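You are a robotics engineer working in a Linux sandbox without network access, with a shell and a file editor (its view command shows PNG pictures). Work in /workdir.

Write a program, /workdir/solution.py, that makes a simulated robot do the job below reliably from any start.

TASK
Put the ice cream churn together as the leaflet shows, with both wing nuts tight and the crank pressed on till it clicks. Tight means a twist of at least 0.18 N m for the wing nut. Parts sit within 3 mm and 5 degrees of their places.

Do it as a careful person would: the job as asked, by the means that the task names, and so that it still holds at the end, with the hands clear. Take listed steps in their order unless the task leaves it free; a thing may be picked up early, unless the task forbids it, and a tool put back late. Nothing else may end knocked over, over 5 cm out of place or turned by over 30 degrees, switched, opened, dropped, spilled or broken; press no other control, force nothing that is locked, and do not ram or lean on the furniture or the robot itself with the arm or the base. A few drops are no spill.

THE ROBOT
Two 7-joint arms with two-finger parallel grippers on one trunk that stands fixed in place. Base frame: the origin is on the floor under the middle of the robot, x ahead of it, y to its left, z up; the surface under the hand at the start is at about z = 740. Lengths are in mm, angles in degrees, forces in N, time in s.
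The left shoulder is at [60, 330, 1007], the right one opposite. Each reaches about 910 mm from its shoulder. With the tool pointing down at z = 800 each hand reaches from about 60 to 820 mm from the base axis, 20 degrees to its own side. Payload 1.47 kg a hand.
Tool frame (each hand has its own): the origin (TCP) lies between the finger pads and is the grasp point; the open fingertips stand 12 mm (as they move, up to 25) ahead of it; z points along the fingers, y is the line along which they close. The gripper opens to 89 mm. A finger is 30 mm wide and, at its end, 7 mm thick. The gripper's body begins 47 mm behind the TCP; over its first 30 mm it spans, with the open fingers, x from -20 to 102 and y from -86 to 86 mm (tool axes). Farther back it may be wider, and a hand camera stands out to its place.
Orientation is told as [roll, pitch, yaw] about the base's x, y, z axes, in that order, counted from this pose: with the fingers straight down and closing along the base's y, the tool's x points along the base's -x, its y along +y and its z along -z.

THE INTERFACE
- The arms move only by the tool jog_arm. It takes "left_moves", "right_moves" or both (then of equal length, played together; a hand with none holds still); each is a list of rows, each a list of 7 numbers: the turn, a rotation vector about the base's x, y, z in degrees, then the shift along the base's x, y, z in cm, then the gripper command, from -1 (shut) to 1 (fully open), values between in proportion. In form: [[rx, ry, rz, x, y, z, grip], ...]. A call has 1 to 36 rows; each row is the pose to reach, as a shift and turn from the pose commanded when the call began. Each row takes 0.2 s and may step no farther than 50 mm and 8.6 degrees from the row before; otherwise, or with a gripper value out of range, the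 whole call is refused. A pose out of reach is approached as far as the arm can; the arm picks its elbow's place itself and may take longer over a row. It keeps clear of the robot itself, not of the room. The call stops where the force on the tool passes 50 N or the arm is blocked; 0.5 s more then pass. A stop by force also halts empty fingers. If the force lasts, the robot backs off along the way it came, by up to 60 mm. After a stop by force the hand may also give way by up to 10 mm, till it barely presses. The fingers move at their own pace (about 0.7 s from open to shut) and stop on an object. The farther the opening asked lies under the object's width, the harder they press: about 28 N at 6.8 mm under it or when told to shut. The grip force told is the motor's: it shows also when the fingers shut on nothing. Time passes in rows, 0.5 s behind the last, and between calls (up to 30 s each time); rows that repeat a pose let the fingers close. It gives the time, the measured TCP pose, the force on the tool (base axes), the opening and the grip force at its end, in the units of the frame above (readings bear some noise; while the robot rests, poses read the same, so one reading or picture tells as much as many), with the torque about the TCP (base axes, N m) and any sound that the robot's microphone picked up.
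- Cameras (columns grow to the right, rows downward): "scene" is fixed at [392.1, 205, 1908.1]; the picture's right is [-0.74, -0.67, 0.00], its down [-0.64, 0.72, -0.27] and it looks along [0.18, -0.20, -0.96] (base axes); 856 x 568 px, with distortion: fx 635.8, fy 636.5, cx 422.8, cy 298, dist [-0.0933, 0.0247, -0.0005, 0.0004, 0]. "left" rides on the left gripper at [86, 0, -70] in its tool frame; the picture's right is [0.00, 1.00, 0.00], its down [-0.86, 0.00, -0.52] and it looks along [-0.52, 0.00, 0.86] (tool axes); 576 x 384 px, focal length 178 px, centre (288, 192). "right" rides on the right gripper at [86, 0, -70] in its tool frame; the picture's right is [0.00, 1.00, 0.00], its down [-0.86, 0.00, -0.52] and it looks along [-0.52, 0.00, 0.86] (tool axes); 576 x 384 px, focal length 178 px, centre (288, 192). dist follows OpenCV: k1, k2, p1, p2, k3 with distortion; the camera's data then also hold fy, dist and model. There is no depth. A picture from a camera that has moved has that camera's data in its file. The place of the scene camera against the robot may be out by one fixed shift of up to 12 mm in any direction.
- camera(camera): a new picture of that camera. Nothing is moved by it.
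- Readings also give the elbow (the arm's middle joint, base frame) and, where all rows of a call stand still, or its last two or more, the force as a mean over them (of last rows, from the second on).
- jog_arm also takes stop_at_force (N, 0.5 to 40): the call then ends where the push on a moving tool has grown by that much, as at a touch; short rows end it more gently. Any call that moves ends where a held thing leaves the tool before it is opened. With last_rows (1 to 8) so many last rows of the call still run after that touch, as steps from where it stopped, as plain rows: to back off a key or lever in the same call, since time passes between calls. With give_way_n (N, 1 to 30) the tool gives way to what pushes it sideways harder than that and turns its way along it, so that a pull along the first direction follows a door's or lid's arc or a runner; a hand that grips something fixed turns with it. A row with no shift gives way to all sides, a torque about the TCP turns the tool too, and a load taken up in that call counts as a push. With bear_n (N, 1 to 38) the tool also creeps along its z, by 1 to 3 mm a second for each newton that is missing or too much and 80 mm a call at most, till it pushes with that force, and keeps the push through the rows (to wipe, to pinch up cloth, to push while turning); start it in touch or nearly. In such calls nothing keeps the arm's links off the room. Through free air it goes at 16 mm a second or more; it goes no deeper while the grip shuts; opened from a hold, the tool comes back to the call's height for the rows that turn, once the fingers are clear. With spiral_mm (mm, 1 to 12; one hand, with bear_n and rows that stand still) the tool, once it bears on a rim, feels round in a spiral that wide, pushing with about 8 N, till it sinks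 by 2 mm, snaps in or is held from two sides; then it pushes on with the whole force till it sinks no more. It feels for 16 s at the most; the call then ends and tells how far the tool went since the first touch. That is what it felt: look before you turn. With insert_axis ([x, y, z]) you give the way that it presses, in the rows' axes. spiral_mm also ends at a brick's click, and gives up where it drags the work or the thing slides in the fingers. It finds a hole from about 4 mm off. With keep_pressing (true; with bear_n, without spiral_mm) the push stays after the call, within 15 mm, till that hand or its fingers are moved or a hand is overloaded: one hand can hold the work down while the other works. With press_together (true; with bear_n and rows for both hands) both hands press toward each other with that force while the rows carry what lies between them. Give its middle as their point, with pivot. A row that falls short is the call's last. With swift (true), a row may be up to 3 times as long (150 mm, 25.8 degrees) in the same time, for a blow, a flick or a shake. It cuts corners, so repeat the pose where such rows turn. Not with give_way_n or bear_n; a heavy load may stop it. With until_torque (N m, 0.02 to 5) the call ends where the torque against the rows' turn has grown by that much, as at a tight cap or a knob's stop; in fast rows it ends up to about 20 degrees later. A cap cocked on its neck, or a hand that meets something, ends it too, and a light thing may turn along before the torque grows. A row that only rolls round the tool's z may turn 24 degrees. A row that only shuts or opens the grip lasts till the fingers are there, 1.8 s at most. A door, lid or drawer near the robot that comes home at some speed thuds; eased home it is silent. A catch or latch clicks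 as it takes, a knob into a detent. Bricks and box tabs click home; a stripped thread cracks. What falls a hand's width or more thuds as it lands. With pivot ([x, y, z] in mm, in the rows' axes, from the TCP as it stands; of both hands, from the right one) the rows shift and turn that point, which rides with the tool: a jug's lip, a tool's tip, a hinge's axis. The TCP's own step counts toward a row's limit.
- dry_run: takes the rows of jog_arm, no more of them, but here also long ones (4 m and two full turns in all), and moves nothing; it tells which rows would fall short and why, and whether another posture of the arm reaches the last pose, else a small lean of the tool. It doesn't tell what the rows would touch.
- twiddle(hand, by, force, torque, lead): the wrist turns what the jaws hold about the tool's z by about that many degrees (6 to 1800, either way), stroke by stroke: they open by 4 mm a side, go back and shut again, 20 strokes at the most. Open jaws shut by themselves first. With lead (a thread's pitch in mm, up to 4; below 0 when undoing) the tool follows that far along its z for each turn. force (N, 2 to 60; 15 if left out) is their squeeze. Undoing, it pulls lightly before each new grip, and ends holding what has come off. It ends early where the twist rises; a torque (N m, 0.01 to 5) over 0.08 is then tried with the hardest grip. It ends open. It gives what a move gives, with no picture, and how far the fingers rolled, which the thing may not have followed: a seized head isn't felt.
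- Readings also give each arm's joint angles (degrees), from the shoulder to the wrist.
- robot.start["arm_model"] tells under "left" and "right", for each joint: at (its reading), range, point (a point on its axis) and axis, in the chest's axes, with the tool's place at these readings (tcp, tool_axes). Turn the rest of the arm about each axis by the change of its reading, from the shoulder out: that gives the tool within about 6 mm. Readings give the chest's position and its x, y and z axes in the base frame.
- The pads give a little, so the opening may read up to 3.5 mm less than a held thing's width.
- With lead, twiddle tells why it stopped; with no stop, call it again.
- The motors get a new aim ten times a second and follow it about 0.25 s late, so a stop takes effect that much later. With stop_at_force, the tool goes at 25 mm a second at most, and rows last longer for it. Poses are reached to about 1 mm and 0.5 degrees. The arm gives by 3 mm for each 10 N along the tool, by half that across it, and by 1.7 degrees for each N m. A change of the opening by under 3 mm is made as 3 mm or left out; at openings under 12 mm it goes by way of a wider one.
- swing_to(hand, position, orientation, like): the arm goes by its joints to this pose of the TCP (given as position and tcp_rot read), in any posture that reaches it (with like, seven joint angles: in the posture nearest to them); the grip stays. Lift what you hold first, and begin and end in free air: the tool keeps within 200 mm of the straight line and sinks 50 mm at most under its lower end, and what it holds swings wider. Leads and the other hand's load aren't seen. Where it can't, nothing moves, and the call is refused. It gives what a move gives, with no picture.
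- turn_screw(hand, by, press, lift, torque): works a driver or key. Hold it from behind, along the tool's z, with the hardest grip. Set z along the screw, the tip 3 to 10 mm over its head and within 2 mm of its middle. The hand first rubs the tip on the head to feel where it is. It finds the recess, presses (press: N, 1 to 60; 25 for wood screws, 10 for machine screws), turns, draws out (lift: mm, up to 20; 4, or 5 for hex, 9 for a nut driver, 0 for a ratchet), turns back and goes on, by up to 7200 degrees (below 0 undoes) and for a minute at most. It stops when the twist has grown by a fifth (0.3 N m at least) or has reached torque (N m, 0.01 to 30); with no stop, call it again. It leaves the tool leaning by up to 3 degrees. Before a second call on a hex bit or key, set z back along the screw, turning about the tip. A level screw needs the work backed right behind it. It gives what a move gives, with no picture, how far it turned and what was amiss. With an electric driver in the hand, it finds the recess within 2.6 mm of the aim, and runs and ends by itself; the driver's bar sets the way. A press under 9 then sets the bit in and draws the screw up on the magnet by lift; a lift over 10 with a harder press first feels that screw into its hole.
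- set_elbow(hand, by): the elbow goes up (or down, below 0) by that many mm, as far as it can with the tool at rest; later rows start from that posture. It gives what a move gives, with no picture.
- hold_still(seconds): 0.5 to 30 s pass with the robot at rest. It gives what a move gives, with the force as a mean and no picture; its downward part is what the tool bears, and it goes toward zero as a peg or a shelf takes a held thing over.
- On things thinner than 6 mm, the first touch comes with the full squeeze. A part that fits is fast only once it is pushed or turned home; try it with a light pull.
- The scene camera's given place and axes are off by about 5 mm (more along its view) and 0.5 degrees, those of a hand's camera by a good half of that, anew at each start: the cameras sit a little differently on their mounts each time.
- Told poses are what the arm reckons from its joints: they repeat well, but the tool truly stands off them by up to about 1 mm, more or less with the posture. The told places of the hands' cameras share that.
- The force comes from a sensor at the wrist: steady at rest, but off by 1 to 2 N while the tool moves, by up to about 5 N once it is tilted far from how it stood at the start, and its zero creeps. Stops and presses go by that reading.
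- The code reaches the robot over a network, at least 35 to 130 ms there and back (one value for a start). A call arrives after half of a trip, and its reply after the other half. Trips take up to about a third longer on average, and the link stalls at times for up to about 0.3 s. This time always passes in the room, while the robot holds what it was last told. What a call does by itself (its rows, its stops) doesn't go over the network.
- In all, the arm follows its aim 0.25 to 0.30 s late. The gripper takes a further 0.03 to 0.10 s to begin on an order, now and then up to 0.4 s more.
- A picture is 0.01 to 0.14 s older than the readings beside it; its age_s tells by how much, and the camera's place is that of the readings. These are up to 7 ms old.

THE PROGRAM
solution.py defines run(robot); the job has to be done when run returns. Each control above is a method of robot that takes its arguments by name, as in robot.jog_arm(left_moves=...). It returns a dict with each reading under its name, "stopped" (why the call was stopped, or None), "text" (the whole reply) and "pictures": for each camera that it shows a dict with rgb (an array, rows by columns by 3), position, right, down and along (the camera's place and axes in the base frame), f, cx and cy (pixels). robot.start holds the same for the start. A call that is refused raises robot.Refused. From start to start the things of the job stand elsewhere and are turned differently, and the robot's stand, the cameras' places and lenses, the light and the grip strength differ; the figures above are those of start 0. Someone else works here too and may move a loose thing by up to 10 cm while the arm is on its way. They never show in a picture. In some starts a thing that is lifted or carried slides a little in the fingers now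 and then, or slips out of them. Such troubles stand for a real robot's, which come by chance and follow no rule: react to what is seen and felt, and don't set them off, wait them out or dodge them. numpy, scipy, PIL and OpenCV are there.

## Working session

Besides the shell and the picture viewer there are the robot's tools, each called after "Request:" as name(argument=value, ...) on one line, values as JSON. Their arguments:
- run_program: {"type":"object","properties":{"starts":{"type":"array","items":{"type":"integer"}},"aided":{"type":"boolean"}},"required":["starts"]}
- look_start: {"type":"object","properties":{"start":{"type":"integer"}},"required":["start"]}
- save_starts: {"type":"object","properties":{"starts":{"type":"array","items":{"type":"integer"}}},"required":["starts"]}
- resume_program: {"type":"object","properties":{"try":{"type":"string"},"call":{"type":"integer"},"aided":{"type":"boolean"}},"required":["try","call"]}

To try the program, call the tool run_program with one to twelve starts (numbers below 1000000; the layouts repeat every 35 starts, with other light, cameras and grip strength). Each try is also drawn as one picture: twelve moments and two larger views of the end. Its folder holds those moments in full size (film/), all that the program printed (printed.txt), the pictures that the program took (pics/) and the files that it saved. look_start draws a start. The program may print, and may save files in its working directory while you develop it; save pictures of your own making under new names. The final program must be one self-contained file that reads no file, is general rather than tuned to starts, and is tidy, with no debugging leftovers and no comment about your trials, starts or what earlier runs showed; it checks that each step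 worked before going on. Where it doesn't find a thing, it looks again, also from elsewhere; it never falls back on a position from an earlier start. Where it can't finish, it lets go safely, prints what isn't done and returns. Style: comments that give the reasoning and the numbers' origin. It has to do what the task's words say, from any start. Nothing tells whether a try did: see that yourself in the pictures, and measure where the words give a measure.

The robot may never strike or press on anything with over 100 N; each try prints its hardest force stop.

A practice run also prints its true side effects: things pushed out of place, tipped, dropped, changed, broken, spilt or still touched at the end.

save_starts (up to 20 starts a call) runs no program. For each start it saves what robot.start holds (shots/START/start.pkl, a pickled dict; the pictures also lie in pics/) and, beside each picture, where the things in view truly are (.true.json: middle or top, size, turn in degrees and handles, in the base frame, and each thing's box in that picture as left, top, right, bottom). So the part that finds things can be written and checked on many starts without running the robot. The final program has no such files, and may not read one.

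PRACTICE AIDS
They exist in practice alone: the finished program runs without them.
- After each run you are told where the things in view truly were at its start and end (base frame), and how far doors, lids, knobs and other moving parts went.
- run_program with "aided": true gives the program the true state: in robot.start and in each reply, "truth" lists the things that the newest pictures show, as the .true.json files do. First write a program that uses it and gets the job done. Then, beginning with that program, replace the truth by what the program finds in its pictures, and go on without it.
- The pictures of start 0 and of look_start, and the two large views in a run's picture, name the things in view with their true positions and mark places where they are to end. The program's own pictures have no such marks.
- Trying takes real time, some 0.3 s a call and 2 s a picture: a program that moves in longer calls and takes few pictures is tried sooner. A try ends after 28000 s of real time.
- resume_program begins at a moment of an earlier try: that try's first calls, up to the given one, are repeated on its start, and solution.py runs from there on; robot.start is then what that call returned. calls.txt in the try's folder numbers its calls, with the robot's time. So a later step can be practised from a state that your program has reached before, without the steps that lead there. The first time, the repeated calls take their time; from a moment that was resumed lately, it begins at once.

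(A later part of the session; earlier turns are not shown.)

```bash
cd /workdir && cat src/55_route.py src/60_plan.py
```

```text
# ---------------------------------------------------------------- ways through the free air

def heights_under(heights, poses, skin):
    """For each pose and each point of a skin: the height maps' values there, less the point's height."""
    points = skin @ poses[:, :3, :3].transpose(0, 2, 1) + poses[:, None, :3, 3]
    return heights[cell_of(points)] - points[..., 2:]


class Router:
    """Finds short ways for a hand, and for a part in it, that keep well clear of all things."""

    SCALE = np.array([1, 1, 1, 1.5, 1.5, 1.5])      # a degree moves the hand's outline by about 1.5 mm

    def __init__(self, room, arm, opening, part=None, hold=None):
        self.arm = arm
        self.heights = np.maximum(room.heights(but=part), TABLE) + 0.7 * np.array(MARGINS, np.float32)
        self.skin = np.vstack([skin[::2] for skin in hand_skin(10 * round(opening / 10))])
        self.load, self.shunned = None, []
        if part:
            load = part.shape.skin[::len(part.shape.skin) // 150]
            self.skin = np.vstack([self.skin, apply(hold, load)])
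            self.load, self.pail = apply(hold, part.shape.middle), room.pail.pose[:2, 3]

    def lifts(self, poses):
        """How much each pose must be raised to keep the widest margin."""
        return np.maximum(heights_under(self.heights, poses, self.skin)[..., -1].max(1), 0)

    def inside(self, poses):
        """How many of the skin's points lie within each margin."""
        return (heights_under(self.heights, poses, self.skin) > 0).sum(1)

    def hazard(self, stances):
        """What a millimetre of the way costs there, beyond its length."""
        poses = poses_of(stances)
        cost = np.log1p(self.inside(poses)) @ (20, 3, 1, 0.5) + np.clip(self.arm.strain(poses) - 1.8, 0, 100)
        for stance in self.shunned:
            cost += 10 * ramp(length((stances - stance) * self.SCALE), 110, 40)
        if self.load is not None:
            # What falls into the pail is hard to get out, so a load goes round it where it can.
            cost += 6 * ramp(length((poses[:, :3, :3] @ self.load + poses[:, :3, 3])[:, :2] - self.pail), 150, 80)
        return cost

    def cheapest(self, stances):
        """The cheapest way from the first stance to the second, by any of the others, and its mean hazard.

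        This is an A* search that prices a leg only when its turn has come.
        """
        gap = length((stances[:, None] - stances) * self.SCALE)
        queue, before = [(0.0, 0.0, 0, 0, True)], {}
        while 1 not in before:
            _, cost, k, parent, priced = heapq.heappop(queue)
            if k not in before and priced:
                before[k] = parent
                for j in range(len(stances)):
                    heapq.heappush(queue, (cost + gap[k, j] + gap[j, 1], cost, j, k, False))
            elif k not in before:
                leg = np.linspace(stances[parent], stances[k], int(gap[parent, k] / 12) + 3)
                hazard = self.hazard(leg)
                cost += gap[parent, k] * (1 + (hazard[1:] + hazard[:-1]).mean() / 2)
                heapq.heappush(queue, (cost + gap[k, 1], cost, k, parent, True))
        way = [1]
        while way[0]:
            way.insert(0, before[way[0]])
        return stances[way], cost / max(gap[0, 1], 1) - 1

    def route(self, start, goal):
        """Rows between two stances. Corners are tried at random, first far and wide, then near the best."""
        random = np.random.default_rng(len(self.shunned))
        ends = np.array([start, goal])
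        way, hazard = self.cheapest(ends)
        corners = np.vstack([ends + (0, 0, rise, 0, 0, 0) for rise in (25, 60, 120)])
        for spread in (1.0, 0.5, 0.25) if hazard > 0.01 else ():
            share = random.uniform(-0.2, len(way) - 0.8, 120)
            tried = np.array([np.interp(share, range(len(way)), column) for column in way.T]).T
            tried += spread * random.normal(size=tried.shape) * (80, 80, 25, 25, 12, 0)
            tried[::2, 2] += self.lifts(poses_of(tried[::2])) + random.uniform(0, 25 * spread, 60)
            tried = tried[np.argsort(self.hazard(tried).round(), kind="stable")[:25]]
            way, _ = self.cheapest(np.vstack([ends, corners, tried]))
            corners = way[1:-1]
        return rows_through(way)

    def way(self, goal, before=(), after=()):
        """Rows to a goal that touch nothing, and that the arm can play between the poses before and after."""
        arm = self.arm
        start = arm.stance(before[-1]) if before else arm.stance(arm.aim, arm.wound)
        for _ in range(4):
            rows = self.route(start, arm.stance(goal))
            touching = self.inside(np.array([*poses_of(start[None]), *rows]))[:, 0]
            reached = arm.reaches([*before, *rows, *after]) - len(before)
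            if reached == len(rows) + len(after) and touching.max() <= touching[[0, -1]].max() + 1:
                return rows
            self.shunned.append(arm.stance(rows[np.clip(reached, 0, len(rows) // 2)]))
        arm.failed.append([goal, *after][-1])
        raise Setback("there is no free way")


# ---------------------------------------------------------------- planning a pick and a put

# A part is turned up by tilting the hand between pick and put. pick and put are poses of the tool,
# hold is the part's pose in the tool frame, and target its pose after the move.
Move = collections.namedtuple("Move", "cost arm pinch pick hold put target mounts")
EASY, HARD = 11, 40                 # limits of its cost; a move in the open costs 2 to 6


def opening_for(pinch):
    return min(pinch.width + pinch.gape, 89)


def crowding(heights, opening, poses):
    """For tool poses: 0 with the widest margin round the hand, more with less, infinite with none."""
    fingers, rest = hand_skin(opening)
    kept = (heights_under(heights, poses, np.vstack([fingers, rest])) < 0).all(1).sum(1)
    # The fingertips may come right down to the table, the rest of the hand only near it.
    for skin, least in ((fingers, 0.3), (rest, 5)):
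        kept[(poses[:, 2, :3] @ skin.T).min(1) + poses[:, 2, 3] < TABLE + least] = 0
    return np.array([np.inf, 2.0, 1.0, 0.3, 0.0])[kept]


def squared(hold, pinch):
    """A part's pose in the tool frame, once the fingers have centred it and set it square."""
    centre, axis = apply(hold, pinch.centre), hold[:3, 2]
    turn = np.cross(axis, unit(axis * ((0, 1, 0) if pinch.line == Z else (1, 0, 1))))
    return nudge((0, -centre[1], 0), unit(turn) * np.degrees(np.arcsin(min(length(turn), 1))), centre) @ hold


def comes_round(part, T, pinch, tool):
    """Whether the open hand can come straight down to the tool pose, and close, without touching the part."""
    hold = inverse(tool) @ T
    fingers, rest = hand_skin(opening_for(pinch))
    closing = fingers + (0, 0, tip_ahead(pinch.width) - tip_ahead(opening_for(pinch)))
    points = apply(tool, np.vstack([fingers, closing, rest]))
    points = apply(inverse(T), np.vstack([points + lift * UP for lift in (0, 15, 40)]))
    # A finger that met the part anywhere but at the pinch would turn it in the grip.
    points = np.vstack([points, apply(inverse(squared(hold, pinch)), hand_skin(pinch.width + 5)[0])])
    points = points[length(points - part.shape.middle) < part.shape.radius + 2]
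    return len(points) == 0 or part.shape.depth(points).max() < -1.2


def picks(part, T, pinch, arm):
    """Ways to take a pinch: their costs and their stances."""
    if pinch.line:
        across = T[:3, :3] @ pinch.line
        slope = round(np.degrees(np.arcsin(min(abs(across[2]), 0.65))))
        azimuths, rolls = azimuth(across) + np.array([-90, 90]), (0, slope, -slope) if slope > 10 else (0,)
    elif 8 < lean(T) < 172:
        # Round something that lies on its side, the hand may roll to reach farther.
        azimuths, rolls = azimuth(T[:3, 2]) + np.array([0, 180]), (0, 18, -18, 36, -36) if abs(T[2, 2]) < 0.2 else (0,)
    else:
        azimuths, rolls = arm.outward(T[:3, 3]) + np.arange(-180, 180, 15), (0,)
    # The pinch lies depth behind the fingertips, and beside the pads' middle.
    tilts = np.arange(-min(pinch.tilt, 35), pinch.tilt + 1, 5)
    az, tilt, roll, beside, depth = (a.ravel() for a in np.meshgrid(
        azimuths, tilts, rolls, (0, 3, -3, 7, -7, 10, -10), (13, 10, 7, 4)))
    turns, centre = attitude(az, tilt, roll), apply(T, pinch.centre)
    x_up, y_up, z_up = turns[:, 2].T
    corner = 14.8 * np.abs(x_up) + (opening_for(pinch) / 2 + 7.5) * np.abs(y_up)
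    to_table = (centre[2] - TABLE - 0.6 - corner - beside * x_up) / -z_up
    keep = (to_table > 2) & ((depth <= to_table) | (depth == 13)) & (np.abs(beside) <= 3 + np.abs(tilt) / 3)
    depth = np.minimum(depth, to_table)
    contact = np.c_[beside, np.zeros(len(az)), tip_ahead(pinch.width) - depth]
    stances = np.c_[centre - np.einsum("nij,nj->ni", turns, contact), az, tilt, roll]
    # The camera looks best at a slight tilt; a shallow pinch is a weak one.
    # If the pinch's line slants, its lower end is reached that much less.
    slant = length(np.cross(turns[..., 1], across)) if pinch.line else 0
    cost = (pinch.cost + np.abs(tilt - 5) / 60 + np.abs(roll) / 20 + (beside / 12) ** 2
            + 14 / np.maximum(depth - slant * pinch.width / 2 + 1.5, 0.5)
            + np.maximum(*(arm.strain(poses_of(stances + (0, 0, rise, 0, 0, 0))) for rise in (0, 50))))
    keep &= np.isfinite(cost) & (slant < 0.45)
    return cost[keep], stances[keep]


def raising(T, slant, az):
    """The least turn that brings a part's axis to a slant. One that is upside down nods towards az."""
    forward = np.stack([np.cos(np.radians(az)), np.sin(np.radians(az)), 0 * az], -1)
    way = forward if lean(T) > 172 else T[:3, 2] + 0 * forward
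    return Rotation.from_rotvec(unit(np.cross(way, UP)) * (lean(T) - slant), degrees=True).as_matrix()


class Planner:
    """Finds the next pick and put for a part, at a cost under the limit."""

    def __init__(self, room, arms, part, limit):
        self.part, self.arms, self.limit = part, arms, limit
        self.seat = room.pail.pose @ part.seat
        self.heights = room.heights(but=part)
        self.spots = room.free_spots(part)
        self.rise = room.rise(part)
        self.hindrances = {}

    def next_move(self):
        """Mount the part or turn it up; where that is hard, first lay it where it is easier."""
        T = self.part.pose
        best = self.progress(T)
        cost = best.cost if best else np.inf
        if cost < 8 or not self.aside():
            return best
        # It is easiest to take with its top pointing away from the robot.
        carries = [self.best(T, None, target[None]) for target in self.lying(T, self.spots, (0, 45, -45, 90, -90))]
        carries = sorted(filter(None, carries), key=lambda move: move.cost)[:20]
        chains = ((carry, self.progress(carry.target)) for carry in carries)
        for carry, then in itertools.islice((chain for chain in chains if chain[1]), 6):
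            if carry.cost + then.cost + 1 < cost:
                best, cost = carry, carry.cost + then.cost + 1
        return best

    def aside(self):
        """Lay the part on a free spot, resting as it does now."""
        return self.best(self.part.pose, None, self.lying(self.part.pose, self.spots, range(0, 360, 45)))

    def lying(self, T, spots, yaws):
        """Poses of the part on those spots, resting as it does now, and with its top at those headings."""
        now = azimuth(T[:3, 2 if 12 < lean(T) < 168 else 0])
        return np.array([self.part.resting(spin(z=yaw - now) @ T[:3, :3], spot) for spot in spots for yaw in yaws])

    def progress(self, T):
        move = self.best(T, 0, None)
        if not move and lean(T) > 20:
            move = self.best(T, 0, self.spots)
        if not move and lean(T) > 100:
            # Onto its side first. The lid cannot be trusted to stand on its rim: it goes past that.
            move = self.best(T, 80 if self.part.shape is LID else 90, self.spots)
        return move

    def best(self, T, slant, places):
        """The cheapest move that leaves the part's axis at that slant (None: as it is).

        places: None for its seat, spots on the table, or with no slant given the very poses.
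        """
        mounts, best = places is None, Move(self.limit, *[None] * 7)
        # Only a nut, which sits high and at the churn's side, is put on with the hand near level.
        steepest = 72 if not mounts else 91 if self.part.shape is NUT else 36
        for arm, pinch in itertools.product(self.arms, self.part.pinches):
            if not (pinch.mounts if mounts else len(places)):
                continue
            costs, stances = picks(self.part, T, pinch, arm)
            if slant is not None and len(costs):
                turns = raising(T, slant, stances[:, 3]) @ attitude(*stances[:, 3:].T)
                _, tilt, roll = angles_of(turns).T
                costs[(tilt < -36) | (tilt > steepest) | (np.abs(roll) > 42)] = np.inf
            puts = collections.Counter()
            for k in np.argsort(costs):
                if costs[k] >= best.cost:
                    break
                # Picks that differ by a few mm fare alike: a handful of each attitude will do.
                angles = tuple(stances[k, 3:])
                cost = np.inf if puts[angles] > 5 else costs[k] + self.hindrance(T, pinch, stances[k])
                if cost >= best.cost:
                    continue
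                puts[angles] += 1
                pick = poses_of(stances[k:k + 1])[0]
                hold = inverse(pick) @ T
                if slant is None:
                    targets = places
                else:
                    hold = squared(hold, pinch)
                    held = pick @ hold
                    targets = self.targets(raising(held, slant, stances[k, 3]) @ held[:3, :3], places)
                more, target = self.best_put(arm, pinch, targets, hold, mounts)
                if cost + more < best.cost:
                    best = Move(cost + more, arm, pinch, pick, hold, target @ inverse(hold), target, mounts)
        return best if best.arm else None

    def hindrance(self, T, pinch, stance):
        """What a pick costs for the things round the hand, the part itself among them."""
        key = (T.tobytes(), pinch, stance.tobytes())
        if key not in self.hindrances:
            pick = poses_of(stance[None])
            cost = crowding(self.heights, opening_for(pinch), pick)[0]
            self.hindrances[key] = cost if cost < np.inf and comes_round(self.part, T, pinch, pick[0]) else np.inf
        return self.hindrances[key]

    def targets(self, turn, spots):
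        """Poses of the part in that attitude, at all the headings that will do."""
        if spots is not None:
            here = self.part.resting(turn, np.zeros(2))
            here = [pose(spin(z=yaw)) @ here for yaw in range(0, 360, 20)]
            return np.array([shifted(T, (*spot, 0)) for spot in spots for T in here])
        period = self.part.period if self.part.period and self.part.shape is not NUT else 15
        return np.array([self.seat @ pose(spin(z=yaw)) for yaw in range(0, 360, period)])

    def best_put(self, arm, pinch, targets, hold, mounts):
        tools = targets @ inverse(hold)
        raised = tools.copy()
        raised[:, 2, 3] += self.rise if mounts else 50
        cost = np.maximum(arm.strain(tools), arm.strain(raised))
        if not mounts:
            # Better spots come first. A part left near its final heading needs less winding afterwards.
            cost += np.linspace(0, 0.8, len(cost))
            cost += np.abs(wrap(azimuth(targets[:, :3, 0]) - azimuth(self.seat[:3, 0]), self.part.period or 1)) / 80
        k = np.argsort(cost)[:30]
        k = k[np.isfinite(cost[k])]
        if not len(k):
            return np.inf, None
        cost = cost[k] + np.maximum(*(crowding(self.heights, opening, tools[k])
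                                      for opening in (pinch.width, opening_for(pinch))))
        return cost.min(), targets[k[cost.argmin()]]
```

```bash
cd /workdir && sed -n 1,290p src/70_job.py
```

```text
# ---------------------------------------------------------------- the job

# Places of the TCP (x, y to the hand's own side, z, azimuth) from which the work top is surveyed.
# The second set looks from other sides, and behind the pail.
STATIONS = [[(330, 280, 1000, 0), (520, 110, 1000, 0), (690, 270, 1000, 0)],
            [(400, 40, 980, -40), (450, 480, 980, 30), (680, 400, 1000, 20), (720, 170, 1020, -70)]]
TIGHT = 0.27                # N m: half as much again as is asked, for the sensor's noise


class Job:
    def __init__(self, robot):
        self.robot, self.room = robot, Room()
        self.arms = [Arm(robot, side) for side in ("left", "right")]
        self.drawn = np.zeros(3)                # how far the robot has slid the pail

    # ------------------------------------------------------------ moving about

    def router(self, arm):
        return Router(self.room, arm, arm.opening, arm.part, arm.hold)

    def travel(self, arm, goal, then=()):
        """Go to a pose round and over whatever stands between, in a posture that suits the poses to come."""
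        if goal is not arm.home:
            self.make_room(arm)
        router = self.router(arm)
        for _ in range(3):
            if arm.play(router.way(goal, after=then)):
                return
            router.shunned.append(arm.stance(arm.aim))
        arm.failed.append(goal)
        raise Setback("the arm fell short")

    def park(self, arm):
        if length(arm.aim[:3, 3] - arm.home[:3, 3]) > 5:
            self.travel(arm, arm.home)
            arm.unwind()

    def make_room(self, arm):
        self.park(self.arms[arm is self.arms[0]])

    def clear_of_things(self, arm, T):
        return shifted(T, self.router(arm).lifts(T[None])[0] * UP)

    # ------------------------------------------------------------ looking

    def look_at(self, place, height, way=90):
        """Two pictures of a place, from either side along a way: from straight above, too little shows."""
        arm = self.arms[int(place[1] < 0)]
        az, views = arm.outward(place), []
        for aside in (-80 * arm.sign, 80 * arm.sign):
            spot = place - 70 * heading(az) - aside * heading(az + way)
            goal = self.clear_of_things(arm, pose(attitude(az, 20), (*spot[:2], height)))
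            while not np.isfinite(arm.strain(goal)):
                goal = shifted(goal, 15 * unit((500, 250 * arm.sign, 1000) - goal[:3, 3]))
            self.travel(arm, goal)
            views.append(arm.picture())
        self.room.follow(views)
        return views

    def survey(self, stations, move):
        """Pictures of the whole work top: a list for each hand."""
        groups = []
        for arm in self.arms:
            groups.append([])
            for x, y, z, az in stations:
                move(arm, pose(attitude(az * arm.sign, 20), (x, y * arm.sign, z)))
                groups[-1].append(arm.picture())
            move(arm, arm.home)
        return groups

    def first_look(self):
        """Find all the things, and from them where the cameras sit."""
        room = self.room
        for arm in self.arms:
            arm.go(arm.home)                    # the hands start high above everything
            arm.unwind()
        groups = self.survey(STATIONS[0], Arm.go)
        for arm, views in zip(self.arms, groups):
            calibrate([views], [], (14, 10, 6, 4, 2, 1.5))
            arm.table_colour = table_colour(views)
            for view in views:
                view.table_colour = arm.table_colour
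        views = groups[0] + groups[1]
        room.map_table(views)
        # Large things first, so that bits of them are not taken for small ones.
        for thing in sorted(room.things, key=lambda thing: -thing.shape.radius):
            room.find(thing, views, rests=thing.rests[:1])
        calibrate(groups, [thing for thing in room.things if thing.seen], (4, 3, 2, 1.5))
        for arm, views in zip(self.arms, groups):
            arm.mount = views[0].mount
        right, left = (part for part in room.parts if part.shape is NUT)
        if right.seen and left.seen and right.middle[1] > left.middle[1]:
            right.pose, left.pose = left.pose, right.pose

    def look_for(self, thing):
        """Search round the place where a thing was last, then ever wider."""
        room, views = self.room, []
        if thing.pose is not None or thing.handled:
            place = (room.pail if thing.pose is None else thing).middle
            for way in (90, 0):
                views += self.look_at(place, 1000, way)
                if self.find_at_seat(thing, views, place, proof(thing)) or room.find(thing, views, place, 250):
                    return
            if thing.handled and room.find_askew(thing, views, place):
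                return
        views = []
        for stations in STATIONS:
            views += sum(self.survey(stations, self.travel), [])
            room.map_table(views)
            if room.find(thing, views) or room.find(thing, views, everywhere=True):
                return
            thing.misses += 1

    def find_at_seat(self, part, views, place, least):
        """Whether a part that was let go of or lost at a place has come to rest in its seat."""
        room = self.room
        seat = room.pail.pose @ part.seat
        if not part.handled or length(place[:2] - room.pail.pose[:2, 3]) > 150:
            return False
        last = 0 if part.pose is None else azimuth((inverse(seat) @ part.pose)[:3, 0])
        guesses = [seat @ pose(spin(z=last + yaw)) for yaw in range(0, part.period or 1, 22)]
        if not room.find_off_table(part, views, guesses, least):
            return False
        # The seats centre the parts: one that is not home is off by far more than is allowed.
        # Once the crank has clicked, it stays as it is.
        part.seen = room.misfit(part, part.pose) < 1.5 or part.fast
        if part.seen and (part.shape is not CRANK or part.fast):
            room.join(part, part.pose)
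        return part.seen

    def recover(self, part):
        """Look for the pail, the part, and any other thing that is no longer where it was."""
        for thing in self.room.things:
            needed = thing in (part, self.room.pail)
            if not thing.seen and (needed or thing.pose is not None):
                self.look_for(thing)
                if not thing.seen:
                    thing.pose = thing.pose if thing is self.room.pail else None
                    if needed:
                        raise Impasse(f"the {thing.name} is not to be seen")

    def locate(self, part):
        """Make sure of where the part is, and of where the things round it are."""
        self.recover(part)
        for _ in range(3):
            if part.mounted:
                return
            views = self.look_at(part.middle, 940)
            there = part.seen
            if there and part.on_table:
                # From near by, the attitudes that it can rest in are told apart.
                self.room.find(part, views, part.middle, 12)
            self.recover(part)
            if there:
                return
        raise Setback("a closer look does not bear out the find")

    def check_hold(self, arm, view):
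        """Measure how the part sits in the fingers, as it may have slid; False if it cannot be made out."""
        shape, axes = arm.part.shape, view.tool[:3, :3]
        T, between = view.tool @ arm.hold, apply(view.tool, (0, 0, 12))
        # The pads leave it free to shift in their plane, and to turn about their normal or its own axis.
        sagged = [(sag, 0 * UP) for sag in (0, 4, 8, 13)]
        swung = itertools.product((0, 8), np.kron([[6], [-6], [14], [-14], [25], [-25]], [axes[:, 1], T[:3, 2]]))
        found = []
        for slides in (sagged, swung):
            for sag, turn in slides:
                guess = fit(shape, nudge(-sag * UP, turn, between) @ T, [view], [3, 0.7, 3, 1, 4, 1.5], axes,
                            (8, 5, 3, 2, 1.5), about=between)
                found.append((agreement(shape, guess, view)[0] - sag / 200 - length(turn) / 150, guess))
            mark, best = max(found, key=lambda f: f[0])
            if mark > SURE:
                break
        arm.part.pose = best if mark > FAIR - 0.05 else T
        arm.hold = inverse(view.tool) @ arm.part.pose
        return mark > FAIR - 0.05

    # ------------------------------------------------------------ taking and putting

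    def above(self, part, move):
        """The tool's pose over the pick, with the fingertips well above the part."""
        tips = apply(move.pick, hand_skin(opening_for(move.pinch))[0])[:, 2].min()
        return shifted(move.pick, max(30, apply(part.pose, part.shape.corners)[:, 2].max() + 12 - tips) * UP)

    def plan(self, part, choose, limit):
        """The move that a planner chooses, after a rehearsal of all its ways; None if there is none."""
        room = self.room
        for _ in range(8):
            move = choose(Planner(room, self.arms, part, limit))
            if not move:
                return None
            arm = move.arm
            self.make_room(arm)
            # What the arm cannot do counts against the next plan.
            with contextlib.suppress(Setback):
                rows = Router(room, arm, opening_for(move.pinch)).way(self.above(part, move), after=[move.pick])
                loaded = Router(room, arm, move.pinch.width, part, move.hold)
                lifted = shifted(move.pick, self.lift(part, loaded, move.pick) * UP)
                rise = room.rise(part) if move.mounts else 30
                loaded.way(shifted(move.put, rise * UP), [*rows, move.pick, lifted], [move.put])
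                return move
            self.park(arm)
        return None

    @staticmethod
    def lift(part, router, tool):
        """How far a part is lifted straight up: off the table, or right out of what it lies in."""
        return 40 if part.on_table else max(router.lifts(tool[None])[0], 40)

    def hover(self, part, move):
        """Look at the part from over the pick. Returns the pick as corrected; None if it no longer suits."""
        arm, planned = move.arm, part.pose
        arm.open(opening_for(move.pinch))
        self.travel(arm, self.above(part, move), [move.pick])
        part.seen = self.room.confirm(part, [arm.picture()]) is not False
        if not part.seen:
            raise Setback("it has been moved")
        centre = apply(planned, move.pinch.centre)
        shift, turn = apply(part.pose, move.pinch.centre) - centre, turn_of(part.pose[:3, :3] @ planned[:3, :3].T)
        if not part.period:
            turn = np.degrees(np.cross(planned[:3, 2], part.pose[:3, 2]))
        return nudge(shift, turn[2] * UP, centre) @ move.pick if max(length(shift), length(turn[:2])) < 7 else None

    def take(self, part, arm, pinch, pick):
        arm.go(pose(pick[:3, :3], (*pick[:2, 3], arm.aim[2, 3])))
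        part.handled = True
        # Where the tips must get right down to the table, they feel for it and rise to their height.
        closed, opened = (apply(pick, hand_skin(w)[0])[:, 2].min() - TABLE for w in (pinch.width, opening_for(pinch)))
        if closed < 2:
            arm.feel(shifted(pick, -(opened + 2.5) * UP), 4, step=2)
            arm.go(shifted(arm.pose, opened * UP))
        else:
            arm.feel(pick, 6)
        if abs(arm.pose[2, 3] - pick[2, 3]) > 3:
            arm.failed.append(pick)
            raise Setback("the fingers came down on something")
        arm.open(0)
        # The pads give by up to 3.5 mm.
        if not max(pinch.width - pinch.slack - 5, 1.5) < arm.opening < pinch.width + 3:
            arm.failed.append(pick)
            raise Setback("the fingers did not close on it")
        arm.part, arm.hold, arm.held_width = part, squared(inverse(arm.pose) @ part.pose, pinch), arm.opening
        lifted = shifted(arm.aim, self.lift(part, self.router(arm), arm.aim) * UP)
        if part.on_table:
            arm.go(lifted)
        elif arm.feel(lifted, 12):
            # A crank that fell on its shaft may have clicked home unheard.
            part.fast = part.shape is CRANK
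            self.release(arm)
            part.seen = False
            raise Setback("it does not come free")

    def release(self, arm):
        """Open the fingers and draw them back."""
        part, arm.part = arm.part, None
        if part:
            part.pose, part.seen = arm.pose @ arm.hold, True
        arm.open(max(arm.opening, arm.held_width) + 18)
        arm.held_width = 0
        arm.go(shifted(arm.aim, 45 * unit(UP - arm.aim[:3, 2])))

    def set_down(self, arm, target):
        """Put the held part on the table."""
        self.travel(arm, shifted(target, 30 * UP) @ inverse(arm.hold), [target @ inverse(arm.hold)])
        self.check_hold(arm, arm.picture())
        put = target @ inverse(arm.hold)
        if apply(put, hand_skin(round(arm.opening))[1])[:, 2].min() < TABLE + 3:
            put = shifted(arm.aim, -30 * UP)                        # no room to make up for a slide
        arm.go(shifted(put, 15 * UP))
        arm.feel(shifted(put, -5 * UP), 3, step=2)
        self.release(arm)

    def line_up(self, arm, seat, height):
        """Bring the held part to that height over its seat, by what its camera shows of both."""
        room, view = self.room, arm.picture()
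        if not self.check_hold(arm, view):
            raise Setback("it has slid in the fingers")
        if room.confirm(room.pail, [view]) is False and not room.find(room.pail, [view], room.pail.middle, 130):
            room.pail.seen = False
            raise Setback("the pail has been moved")
        goal = shifted(room.pail.pose @ seat, height * UP) @ inverse(arm.hold)
        arm.go(pose(goal[:3, :3], (*goal[:2, 3], max(goal[2, 3], arm.aim[2, 3]))))
        arm.go(goal)

    def insert(self, arm, target):
        """Lower the held part into its seat; if it misses, try again, and then a little to each side."""
        room, part = self.room, arm.part
        seat, put = inverse(room.pail.pose) @ target, target @ inverse(arm.hold)
```

```bash
cd /workdir && sed -n 291,545p src/70_job.py
```

```text
        self.travel(arm, shifted(put, room.rise(part) * UP), [put])
        self.line_up(arm, seat, part.entry + 10)
        for offset in [(0, 0, 0)] * 2 + [r * heading(a + 30 * r) for r in (1.5, 3) for a in range(0, 360, 90)]:
            self.line_up(arm, shifted(seat, offset), part.entry + 5)
            home = room.pail.pose @ shifted(seat, offset) @ inverse(arm.hold)
            if (self.set_on_stud if part.shape is NUT else self.push_in)(arm, home):
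                return
            arm.go(shifted(arm.aim, (home[2, 3] + part.entry + 10 - arm.aim[2, 3]) * UP))
        raise Setback("it does not go in")

    @staticmethod
    def set_on_stud(arm, home):
        """Touch the stud with the nut; True if a light pull shows that the thread has caught it."""
        arm.feel(shifted(home, -4 * UP), 2.5, step=2)           # more would push it through the fingers
        return arm.feel(shifted(arm.aim, 5 * UP), 4, step=1)

    def push_in(self, arm, home):
        """Lower the part till it bears; True if its depth shows that it is in."""
        arm.feel(shifted(home, -4 * UP), 7, step=2 if arm.part.entry < 20 else 4)
        if arm.pose[2, 3] - home[2, 3] > 2:
            self.work_in(arm, home)
        return arm.pose[2, 3] - home[2, 3] < 4.5                # a miss would leave it 8 mm up, or more

    def work_in(self, arm, home):
        """Push on while twisting to and fro: that frees a part that has caught on a chamfer."""
        twist = 0.5 if arm.part.shape is BRIDGE else 4
        start, foot = arm.aim, apply(arm.aim, arm.hold[:3, 3])
        depth = min(start[2, 3] - home[2, 3] + 5, 16)
        if not arm.jog([nudge(-depth * k / 24 * UP, (0, 0, twist * np.sin(k * np.pi / 2)), foot) @ start
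                        for k in range(1, 25)], stop_at_force=15):
            arm.feel(shifted(home, -5 * UP), 7)
        arm.jog([pose(start[:3, :3], arm.pose[:3, 3])])

    @staticmethod
    def press_home(arm):
        """Press the crank harder and harder until it clicks."""
        crank = arm.part
        try:
            for force in (15, 24, 32, 40):
                if not arm.clicked:
                    arm.feel(shifted(arm.aim, -(0.3 * force + 5) * UP), force, step=0.7)
        finally:
            crank.fast = arm.clicked
        arm.jog([arm.pose])
        if not crank.fast:
            raise Setback("it did not click")

    def advance(self, part):
        """One step towards mounting the part: an easy move or room for one; failing that, a hard one."""
        self.locate(part)
        for limit in (EASY, HARD):
            if (part.mounted or self.carry(part, Planner.next_move, limit)
                    or self.make_way(part, lambda: Planner(self.room, self.arms, part, limit).next_move())):
                return
        raise Impasse("there is no way to reach it")

    def carry(self, part, choose, limit):
        """One pick and put; False if the planner has none."""
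        for _ in range(3):
            move = self.plan(part, choose, limit)
            if not move:
                return False
            pick = self.hover(part, move)
            if pick is not None:
                self.take(part, move.arm, move.pinch, pick)
                self.put(part, move)
                return True
        raise Setback("it keeps moving")

    def put(self, part, move):
        arm, origin = move.arm, part.pose if part.on_table else None
        try:
            if move.mounts:
                arm.clicked = False
                self.insert(arm, move.target)
                if part.shape is CRANK:
                    self.press_home(arm)
                self.release(arm)
                # It was felt to go in, so the picture need only bear that out.
                part.seen = self.find_at_seat(part, [arm.picture()], part.middle, FAIR)
            else:
                self.set_down(arm, move.target)
        except Setback:
            if arm.part:
                arm.failed.append(move.put)
                self.put_back(arm, origin, move.target[:3, :3])
            raise
        if angles_of(move.put)[1] > 45:
            self.park(arm)

    def put_back(self, arm, origin, turn):
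        """Set down a part that could not be put as planned: where it came from, or on any free spot."""
        part = arm.part
        if not self.room.pail.seen:
            arm.go(shifted(arm.aim, 60 * UP))
            self.look_for(self.room.pail)
        targets = [part.resting(turn if origin is None else origin[:3, :3], spot) for spot in self.room.free_spots(part)]
        for target in targets if origin is None else [origin, *targets]:
            if arm.part:
                with contextlib.suppress(Setback):
                    self.set_down(arm, target)

    # ------------------------------------------------------------ the pail

    def slide_pail(self, shift):
        """Slide the pail over the table by its near wall."""
        pail = self.room.pail
        self.look_at(pail.middle, 1020)
        if not pail.seen:
            raise Setback("the pail has been moved")
        arm = self.arms[int(pail.middle[1] < 0)]
        wall = apply(pail.pose, (0, -(PAIL_RIM + PAIL_MOUTH) / 2, PAIL_HEIGHT - 10))
        pick = pose(attitude(azimuth(pail.pose[:3, 1]) - 90 * arm.sign, 0), wall + tip_ahead(9) * UP)
        arm.open(25)
        self.travel(arm, self.clear_of_things(arm, pick))
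        if arm.feel(pick, 6):
            raise Setback("the fingers came down on something")
        arm.open(0)
        if not 4 < arm.opening < 18:                # the wall is 9 mm thick, curved and slanted
            raise Setback("the fingers did not close on the pail")
        arm.feel(shifted(pick, shift), 20)
        shift = (arm.pose - pick)[:3, 3] * (1, 1, 0)
        self.room.place(pail, shifted(pail.pose, shift))
        self.drawn += shift
        self.release(arm)
        self.look_at(pail.middle, 1020)

    def make_way(self, part, helps):
        """Move a neighbour of the part, or the pail, so that helps() holds; False if neither would do."""
        room, pail = self.room, self.room.pail
        for other in room.parts:
            if (other.seen and not other.mounted and other is not part
                    and length(other.middle - part.middle) < other.shape.radius + 200):
                with room.supposing(other, shifted(other.pose, -2000 * UP)):
                    worth = helps()
                if worth and self.carry(other, Planner.aside, EASY):
                    return True
        near = length((part.middle - pail.middle)[:2]) < 330
        for distance, angle in itertools.product((40, 80, 120), (180, 145, 215, 110, 250, 0) if near else (180,)):
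            shift = distance * heading(angle) - self.drawn
            if length(shift) > 15 and room.pail_may_slide(shift):
                with room.supposing(pail, shifted(pail.pose, shift)):
                    worth = helps()
                if worth:
                    self.slide_pail(shift)
                    return True
        return False

    # ------------------------------------------------------------ the wing nuts

    def tighten(self, nut):
        """Turn a nut down by its wings, half a turn at a time, until it is tight."""
        room = self.room
        self.recover(nut)
        arm = min(self.arms, key=lambda arm: length(nut.middle - arm.shoulder))
        end = arm.outward(nut.middle) - 90

        def on_wings(az, above=0):
            # The fingertips stay 2 mm over the top of the hub.
            return pose(attitude(az, 0), apply(nut.pose, (0, 0, 12 + tip_ahead(4) + above)))

        def wings():
            return end + 10 + (azimuth(nut.pose[:3, 0]) - end - 10) % 180

        def turned(start, az):
            nut.seat = shifted(nut.seat, (az - start) / 360 * UP)               # the thread's pitch is 1 mm
            room.join(nut, pose(spin(z=az)))

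        def in_reach():
            return np.isfinite(arm.strain(on_wings(end, 25)))

        if not in_reach() and self.make_way(nut, in_reach):
            return
        arm.open(44)
        self.travel(arm, on_wings(wings(), 25), [on_wings(wings())])
        if room.confirm(room.pail, [arm.picture()]) is False:
            room.pail.seen = False
            raise Setback("the pail has been moved")
        arm.go(on_wings(wings(), 20))
        if arm.feel(on_wings(wings()), 5):
            raise Setback("the fingers came down on something")
        for _ in range(24):
            start, zero = wings(), arm.reading("moment")[2]
            arm.open(0)
            if not 1.5 < arm.opening < 8:
                raise Setback("the fingers did not close on the wings")
            goal = shifted(on_wings(end), (end - start) / 360 * UP)
            stopped = arm.jog(rows_through([arm.stance(arm.aim, start), arm.stance(goal)]), until_torque=0.1)
            az = end + wrap(angles_of(arm.pose)[0] - end - 90) + 90
            turned(start, az)
            # After a stop, the twist grows by 0.01 N m a degree: go on in small steps.
            for _ in range(15 * stopped):
                az -= 3
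                arm.jog([on_wings(az)] * 2)
                turned(az + 3, az)
                if arm.reading("moment")[2] - zero > TIGHT:
                    nut.fast = True
                    return self.release(arm)
            arm.open(44)
            arm.go(on_wings(wings()))
        raise Setback("it turns without getting tight")

    # ------------------------------------------------------------ the whole

    def work_on(self, part):
        if not part.mounted:
            return self.advance(part)
        try:
            self.tighten(part)
        except Setback:
            part.mounted = part.seen = False            # it has to be looked at anew
            raise

    def persist(self, part, done, step, tries):
        """Repeat a step until it is done; False if the tries run out."""
        while tries > 0 and not done(part):
            tries -= 1
            try:
                step(part)
            except (Setback, self.robot.Refused) as trouble:
                print(f"{part.name}: {trouble}")
                tries -= 4 * isinstance(trouble, Impasse)
                self.hands_clear()
        return done(part)

    def hands_clear(self):
        for arm in self.arms:
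            with contextlib.suppress(Setback, self.robot.Refused):
                if arm.part:
                    arm.feel(shifted(arm.aim, (TABLE - arm.aim[2, 3]) * UP), 4)     # nothing is let go in the air
                if length(arm.aim[:3, 3] - arm.home[:3, 3]) > 5:
                    self.release(arm)
            with contextlib.suppress(Setback, self.robot.Refused):
                self.park(arm)

    def assemble(self):
        self.first_look()
        for part in self.room.parts:
            if not self.persist(part, lambda part: part.done, self.work_on, 20):
                break
        # Things may end 50 mm out of place at most.
        self.persist(self.room.pail, lambda _: length(self.drawn) < 44, lambda _: self.slide_pail(-self.drawn), 3)


def run(robot):
    job = Job(robot)
    try:
        job.assemble()
    finally:
        job.hands_clear()
    undone = [f"the {part.name} is not {'tight' if part.mounted else 'on'}" for part in job.room.parts if not part.done]
    print("Not done: " + "; ".join(undone) if undone else "The churn is put together.")
```

```bash
cd /workdir && cat t21.py lib.py lm.py ev.sh sh.sh x_job.py x_drop.py; ls runs
```

```text
from lib import *
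import sys
def crop(run,n,c):
    L=load(run); P=L[n]; v=views_of([P])[0]; u=v.project(np.array(c,float)).astype(int); r=int(75/v.pixel_size(np.array(c,float)))
    im=np.pad(P['rgb'],((200,200),(200,200),(0,0)))[u[1]-r+200:u[1]+r+200,u[0]-r+200:u[0]+r+200]
    im=cv2.resize(im,(210,210),interpolation=cv2.INTER_CUBIC); cv2.putText(im,f'{run[-2:]}/{n}',(3,14),0,0.5,(255,255,0),1); return im
I=[crop('028_start74',n,(711,125,800)) for n in (1,6,7,8)]+[crop('028_start74',n,(452,95,776)) for n in (10,11)]+[crop('028_start74',n,(471,46,800)) for n in (14,15,16)]+[crop('028_start74',n,(455,25,776)) for n in (18,19,20)]
I+=[crop('026_start68',n,(735,29,800)) for n in (9,10,11,12)]+[crop('026_start68',n,(561,141,800)) for n in (21,22,23,24)]+[crop('026_start68',n,(520,146,776)) for n in (32,33)]+[crop('026_start68',n,(624,123,776)) for n in (37,38)]
tile(I,6)
# dev: load the source pieces into one namespace
import glob,warnings; warnings.simplefilter('ignore')
for f in sorted(glob.glob('/workdir/src/[0-9]*.py')): exec(compile(open(f).read(),f,'exec'))
np.set_printoptions(precision=2,suppress=True,linewidth=200)
from lm import load,tile
def views_of(L):
    V=[View(P,np.array(P['read'][P['cam']+'_position']),P['read'][P['cam']+'_opening']) if P['cam']!='scene' else None for P in L]
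    return V
def draw(v,items,crop=None,sc=2,covers=()):
    im=cv2.resize((255*(v.rgb/255.)**.7).astype('u1'),None,fx=sc,fy=sc,interpolation=cv2.INTER_CUBIC)
    for S,T in items:
        X,_=outline_in(v,S,T,covers)
        if len(X):
            for u in (v.project(apply(T,X))+.5)*sc-.5: cv2.circle(im,tuple(int(round(a)) for a in u),0 if sc<3 else 1,(0,255,0),-1)
    if isinstance(crop,int):
        c=np.clip(v.project(apply(items[0][1],items[0][0].middle)),crop,v.size-crop); crop=(*(c-crop),*(c+crop))
    return im if crop is None else im[int(crop[1]*sc):int(crop[3]*sc),int(crop[0]*sc):int(crop[2]*sc)]
SHAPES={'cream can':CAN,'dasher':DASHER,'can lid':LID,'gear bridge':BRIDGE,'wing nut':NUT,'crank':CRANK,'ice cream pail':PAIL}
def true_pose(t):
    S=SHAPES[t['name']]; R=spin(z=t['yaw'])@spin(x=90 if t['tilt']>80 else 0)
    return pose(R,np.array(t['centre'])-R@S.middle)
def survey_of(run,n=3):
    L=load(run); V=views_of(L)
    for h in ('left','right'):
        ix=[i for i,P in enumerate(L) if P['cam']==h][:n]
        calibrate([[V[i] for i in ix]],[],(14,10,6,4,2,1.5)); M=V[ix[0]].mount
        for v,P in zip(V,L):
            if P['cam']==h: v.set_mount(M)
        c=table_colour([V[i] for i in ix])
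        for v,P in zip(V,L):
            if P['cam']==h: v.table_colour=c; v.side=h
    T=[]
    for P in L:
        for t in P['truth'] or []:
            if not any(t['name']==u['name'] and length(np.subtract(t['centre'],u['centre']))<10 for u in T): T.append(t)
    return L,V,T
S020=(41,43,45,46,47,48,49,50,51,52,53,54)
def job_views(run):
    """views of a job run with mounts calibrated on the fingers + truth-posed things"""
    L,V,T=survey_of(run); things=[]
    for t in T[:]:
        pass
    T0=[]
    for P in L[:6]:
        for t in P['truth'] or []:
            if t['name'] in SHAPES and not any(t['name']==u['name'] and length(np.subtract(t['centre'],u['centre']))<10 for u in T0): T0.append(t)
    for t in T0:
        p=Part(t['name'],SHAPES[t['name']],0,[],[]); p.pose=true_pose(t); things.append(p)
    calibrate([V[:3],V[3:6]],things,(4,3,2,1.5))
    for v in V[6:]: v.set_mount(V[0 if v.side=='left' else 3].mount)
    return L,V,things
import pickle,sys,glob,cv2,numpy as np
def load(run):
    L=pickle.load(open(sorted(glob.glob(f'/workdir/runs/{run}*'))[0]+'/log.pkl','rb'))
    for P in L:
        if isinstance(P['rgb'],bytes): P['rgb']=cv2.imdecode(np.frombuffer(P['rgb'],'u1'),1)
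    return L
def tile(ims,cols,out='/workdir/v/m.png'):
    H=max(i.shape[0] for i in ims);W=max(i.shape[1] for i in ims)
    ims=[np.pad(i,((0,H-i.shape[0]),(0,W-i.shape[1]),(0,0))) for i in ims]
    while len(ims)%cols: ims.append(np.zeros_like(ims[0]))
    cv2.imwrite(out,np.vstack([np.hstack(ims[i:i+cols]) for i in range(0,len(ims),cols)])[...,::-1])
if __name__=='__main__':
    L=load(sys.argv[1]); cols=int(sys.argv[2]); sc=float(sys.argv[3]); c=None if sys.argv[4]=='-' else list(map(int,sys.argv[4].split(',')))
    ims=[]
    for n in sys.argv[5:]:
        im=L[int(n)]['rgb']
        if c: im=im[c[1]:c[3],c[0]:c[2]]
        im=cv2.resize(np.ascontiguousarray(im),None,fx=sc,fy=sc,interpolation=cv2.INTER_CUBIC if sc>1 else cv2.INTER_AREA)
        cv2.putText(im,n,(3,14),0,0.5,(255,255,0),1); ims.append(im)
    tile(ims,cols)
#!/bin/bash
# ev.sh RUN [from-call] [to-call] : events + stops
awk -v a=${2:-0} -v b=${3:-99999} '/^#[0-9]+ /{n=substr($1,2)+0} n>=a&&n<=b' /workdir/runs/$1/dev.txt | grep -E "${4:-^>|blocked|left the}" | grep -vE "confirm.*(True|None)|hands_clear" | sed -E 's/\|M [^|]*//; s/stopped in row//; s/right wing nut/Rnut/; s/left wing nut/Lnut/' | cut -c1-${W:-150}
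#!/bin/bash
# sh.sh RUN from to : moves with joints
awk -v a=$2 -v b=$3 '/^#[0-9]+ /{n=substr($1,2)+0} n>=a&&n<=b' /workdir/runs/$1/dev.txt | grep -vE "${4:-^> (confirm|find |hover|check)| pic }" | sed -E 's/\|M [^|]*//g; s/stopped in row//; s/hand would fall short//; s/\(1 is at the shoulder\)//; s/another posture.*//; s/right wing nut/Rnut/; s/left wing nut/Lnut/' | cut -c1-${W:-165}
_NAMES={'can':'cream can','dasher':'dasher','lid':'can lid','bridge':'gear bridge','right wing nut':'wing nut','left wing nut':'wing nut','crank':'crank','pail':'ice cream pail'}
_S=[None]
def _p(T): return '(%s) yaw%.0f lean%.1f'%(_f(T[:3,3]),azimuth(T[:3,0]),lean(T))
def _err(part,T):
    c=apply(T,{'crank':(32,0,22),'pail':(0,0,76)}.get(part.name,part.shape.middle)); ts=[t for t in (_S[0].truth or []) if t['name']==_NAMES[part.name]]
    if not ts: return ''
    t=min(ts,key=lambda t:length(c-t['centre'])); return ' err %s t%s y%.0f'%(_f(c-t['centre']),t['tilt'],t['yaw'])
def _wrap(cls,name,before=None,after=None):
    f=getattr(cls,name)
    def g(s,*a,**k):
        t0=_tm.process_time(); b=before(s,*a,**k) if before else None
        if isinstance(b,str): note('>',name,b)
        r=f(s,*a,**k)
        if after: note('>',name,after(s,r,b,*a,**k),'[%.0fs]'%(_tm.process_time()-t0) if _tm.process_time()-t0>2 else '')
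        return r
    setattr(cls,name,g)
def _desc(m):
    if not m: return 'NONE'
    a,b=angles_of(m.pick),angles_of(m.put); h=apply(inverse(m.put)@m.target,m.pinch.centre)
    return '%s %s c%.1f az%.0f t%.0f r%.0f>az%.0f t%.0f px%.0f d%.1f w%d'%(m.arm.side[0],'M' if m.mounts else 'lean%.0f@%.0f,%.0f'%(lean(m.target),*m.target[:2,3]),m.cost,a[0],a[1],a[2],b[0],b[1],h[0],tip_ahead(m.pinch.width)-h[2],m.pinch.width)
_marks=[]
_sup=support
def support(*a,**k):
    r=_sup(*a,**k); _marks.append(r); return r
def _mk():
    m=[x for x in _marks if x is not None]; last=m[-1] if m else -1; _marks.clear(); return 'max%.2f last%.2f'%(max(m,default=-1),last)
_wrap(Job,'plan',None,lambda s,r,b,p,c,l:f'{p.name} L{l} '+_desc(r))
_wrap(Job,'make_way',None,lambda s,r,b,*a:str(r))
_wrap(Job,'hover',None,lambda s,r,b,p,m:f'{r is not None} roll{np.degrees(np.arcsin(p.pose[2,0])):.0f} '+_p(p.pose))
_wrap(Room,'find',None,lambda s,r,b,t,v,*a,**k:f"{t.name} {r} {_mk()} w{a[1:]} "+(_p(t.pose)+_err(t,t.pose) if r else ''))
_wrap(Room,'confirm',lambda s,t,*a,**k:t.pose,lambda s,r,b,t,*a,**k:f"{t.name} {r} {_mk()} d {_f((t.pose-b)[:3,3])}"+_err(t,t.pose))
_wrap(Room,'misfit',None,lambda s,r,b,p,T:f"{p.name} {r:.2f} local {_p(inverse(s.pail.pose@p.seat)@T)}"+_err(p,T))
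_wrap(Room,'find_off_table',None,lambda s,r,b,p,v,g,*a:f"{p.name} {r} n{len(g)} "+(f'{_p(p.pose)} '+_f([agreement(p.shape,p.pose,w,[(PAIL_DEPTHS,s.pail.pose)])[0] for w in v],2)+_err(p,p.pose) if r else ''))
_wrap(Job,'slide_pail',lambda s,d:_f(d))
_wrap(Job,'check_hold',lambda s,a,v:a.hold,lambda s,r,b,a,v:f"{a.part.name} pinch moved {_f(apply(a.hold@inverse(b),(0,0,12))-(0,0,12))} turn {_f(turn_of((a.hold@inverse(b))[:3,:3]))} agree {agreement(a.part.shape,v.tool@a.hold,v)[0]:.2f}"+_err(a.part,v.tool@a.hold))
for _n in ('advance','tighten','look_for'): _wrap(Job,_n,lambda s,p:f'===== {p.name} #{_S[0].n}')
_wrap(Job,'hands_clear',lambda s:'')
def print(*a): note('>!!',*a); _bi.print(*a)
_run=run
def run(robot):
    _S[0]=_Spy(robot)
    try: _run(_S[0])
    except Exception:
        import traceback; note('>!!',traceback.format_exc()); raise
    finally: _save()
# dev: let go of parts over the churn once each, to practise the recovery
_rg=[None]; _dropped=set(); _ins=Job.insert
def _insert(s,arm,target):
    part=arm.part
    if _rg[0] is None: _rg[0]=np.random.default_rng(int(abs(sum(s.robot.start['left_position']))*10)+_SALT)
    rg=_rg[0]
    if part.name not in _dropped:
        _dropped.add(part.name)
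        if rg.random()<_PROB.get(part.name,0):
            away=unit((arm.aim[:3,3]-target[:3,3])*(1,1,0)); r=rg.uniform(5,110)
            if part.shape is NUT: away=unit((target[:3,3]-s.room.pail.pose[:3,3])*(1,1,0))@spin(z=rg.uniform(-70,70)); r=rg.uniform(2,40)
            s.travel(arm,shifted(target@inverse(arm.hold),(s.room.rise(part)+rg.uniform(5,25))*UP+r*away))
            note('> DROP',part.name,_f(r*away,0))
            arm.part=None; part.pose,part.seen=arm.pose@arm.hold,False
            arm.open(min(arm.opening+25,89)); raise Setback('DROP')
    return _ins(s,arm,target)
Job.insert=_insert
_SALT=0; _PROB={'can':.5,'dasher':.6,'lid':.6,'bridge':.6,'crank':.7,'left wing nut':.6}
003_start0
004_start0
005_start0
006_start0
007_start0
008_start0
009_start0
010_start0
011_start1
012_start2
012_start4
012_start5
013_start2
013_start4
013_start5
014_start2
015_start2
016_start2
017_start2
018_start2
019_start38
019_start42
019_start44
019_start61
019_start62
019_start69
020_start41
020_start43
020_start45
020_start46
020_start47
020_start48
020_start49
020_start50
020_start51
020_start52
020_start53
020_start54
021_start2
021_start4
021_start41
022_start0
022_start1
022_start2
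022_start24
022_start41
022_start5
022_start7
022_start9
023_start7
024_start1
024_start15
024_start20
024_start24
024_start41
024_start5
024_start7
024_start9
025_start10
025_start11
025_start12
025_start13
025_start14
025_start16
025_start3
025_start6
025_start8
025_start9
026_start56
026_start57
026_start58
026_start60
026_start63
026_start64
026_start65
026_start66
026_start67
026_start68
026_start87
026_start88
027_start87
028_start58
028_start68
028_start70
028_start72
028_start73
028_start74
028_start75
028_start77
028_start78
028_start79
028_start80
028_start81
```

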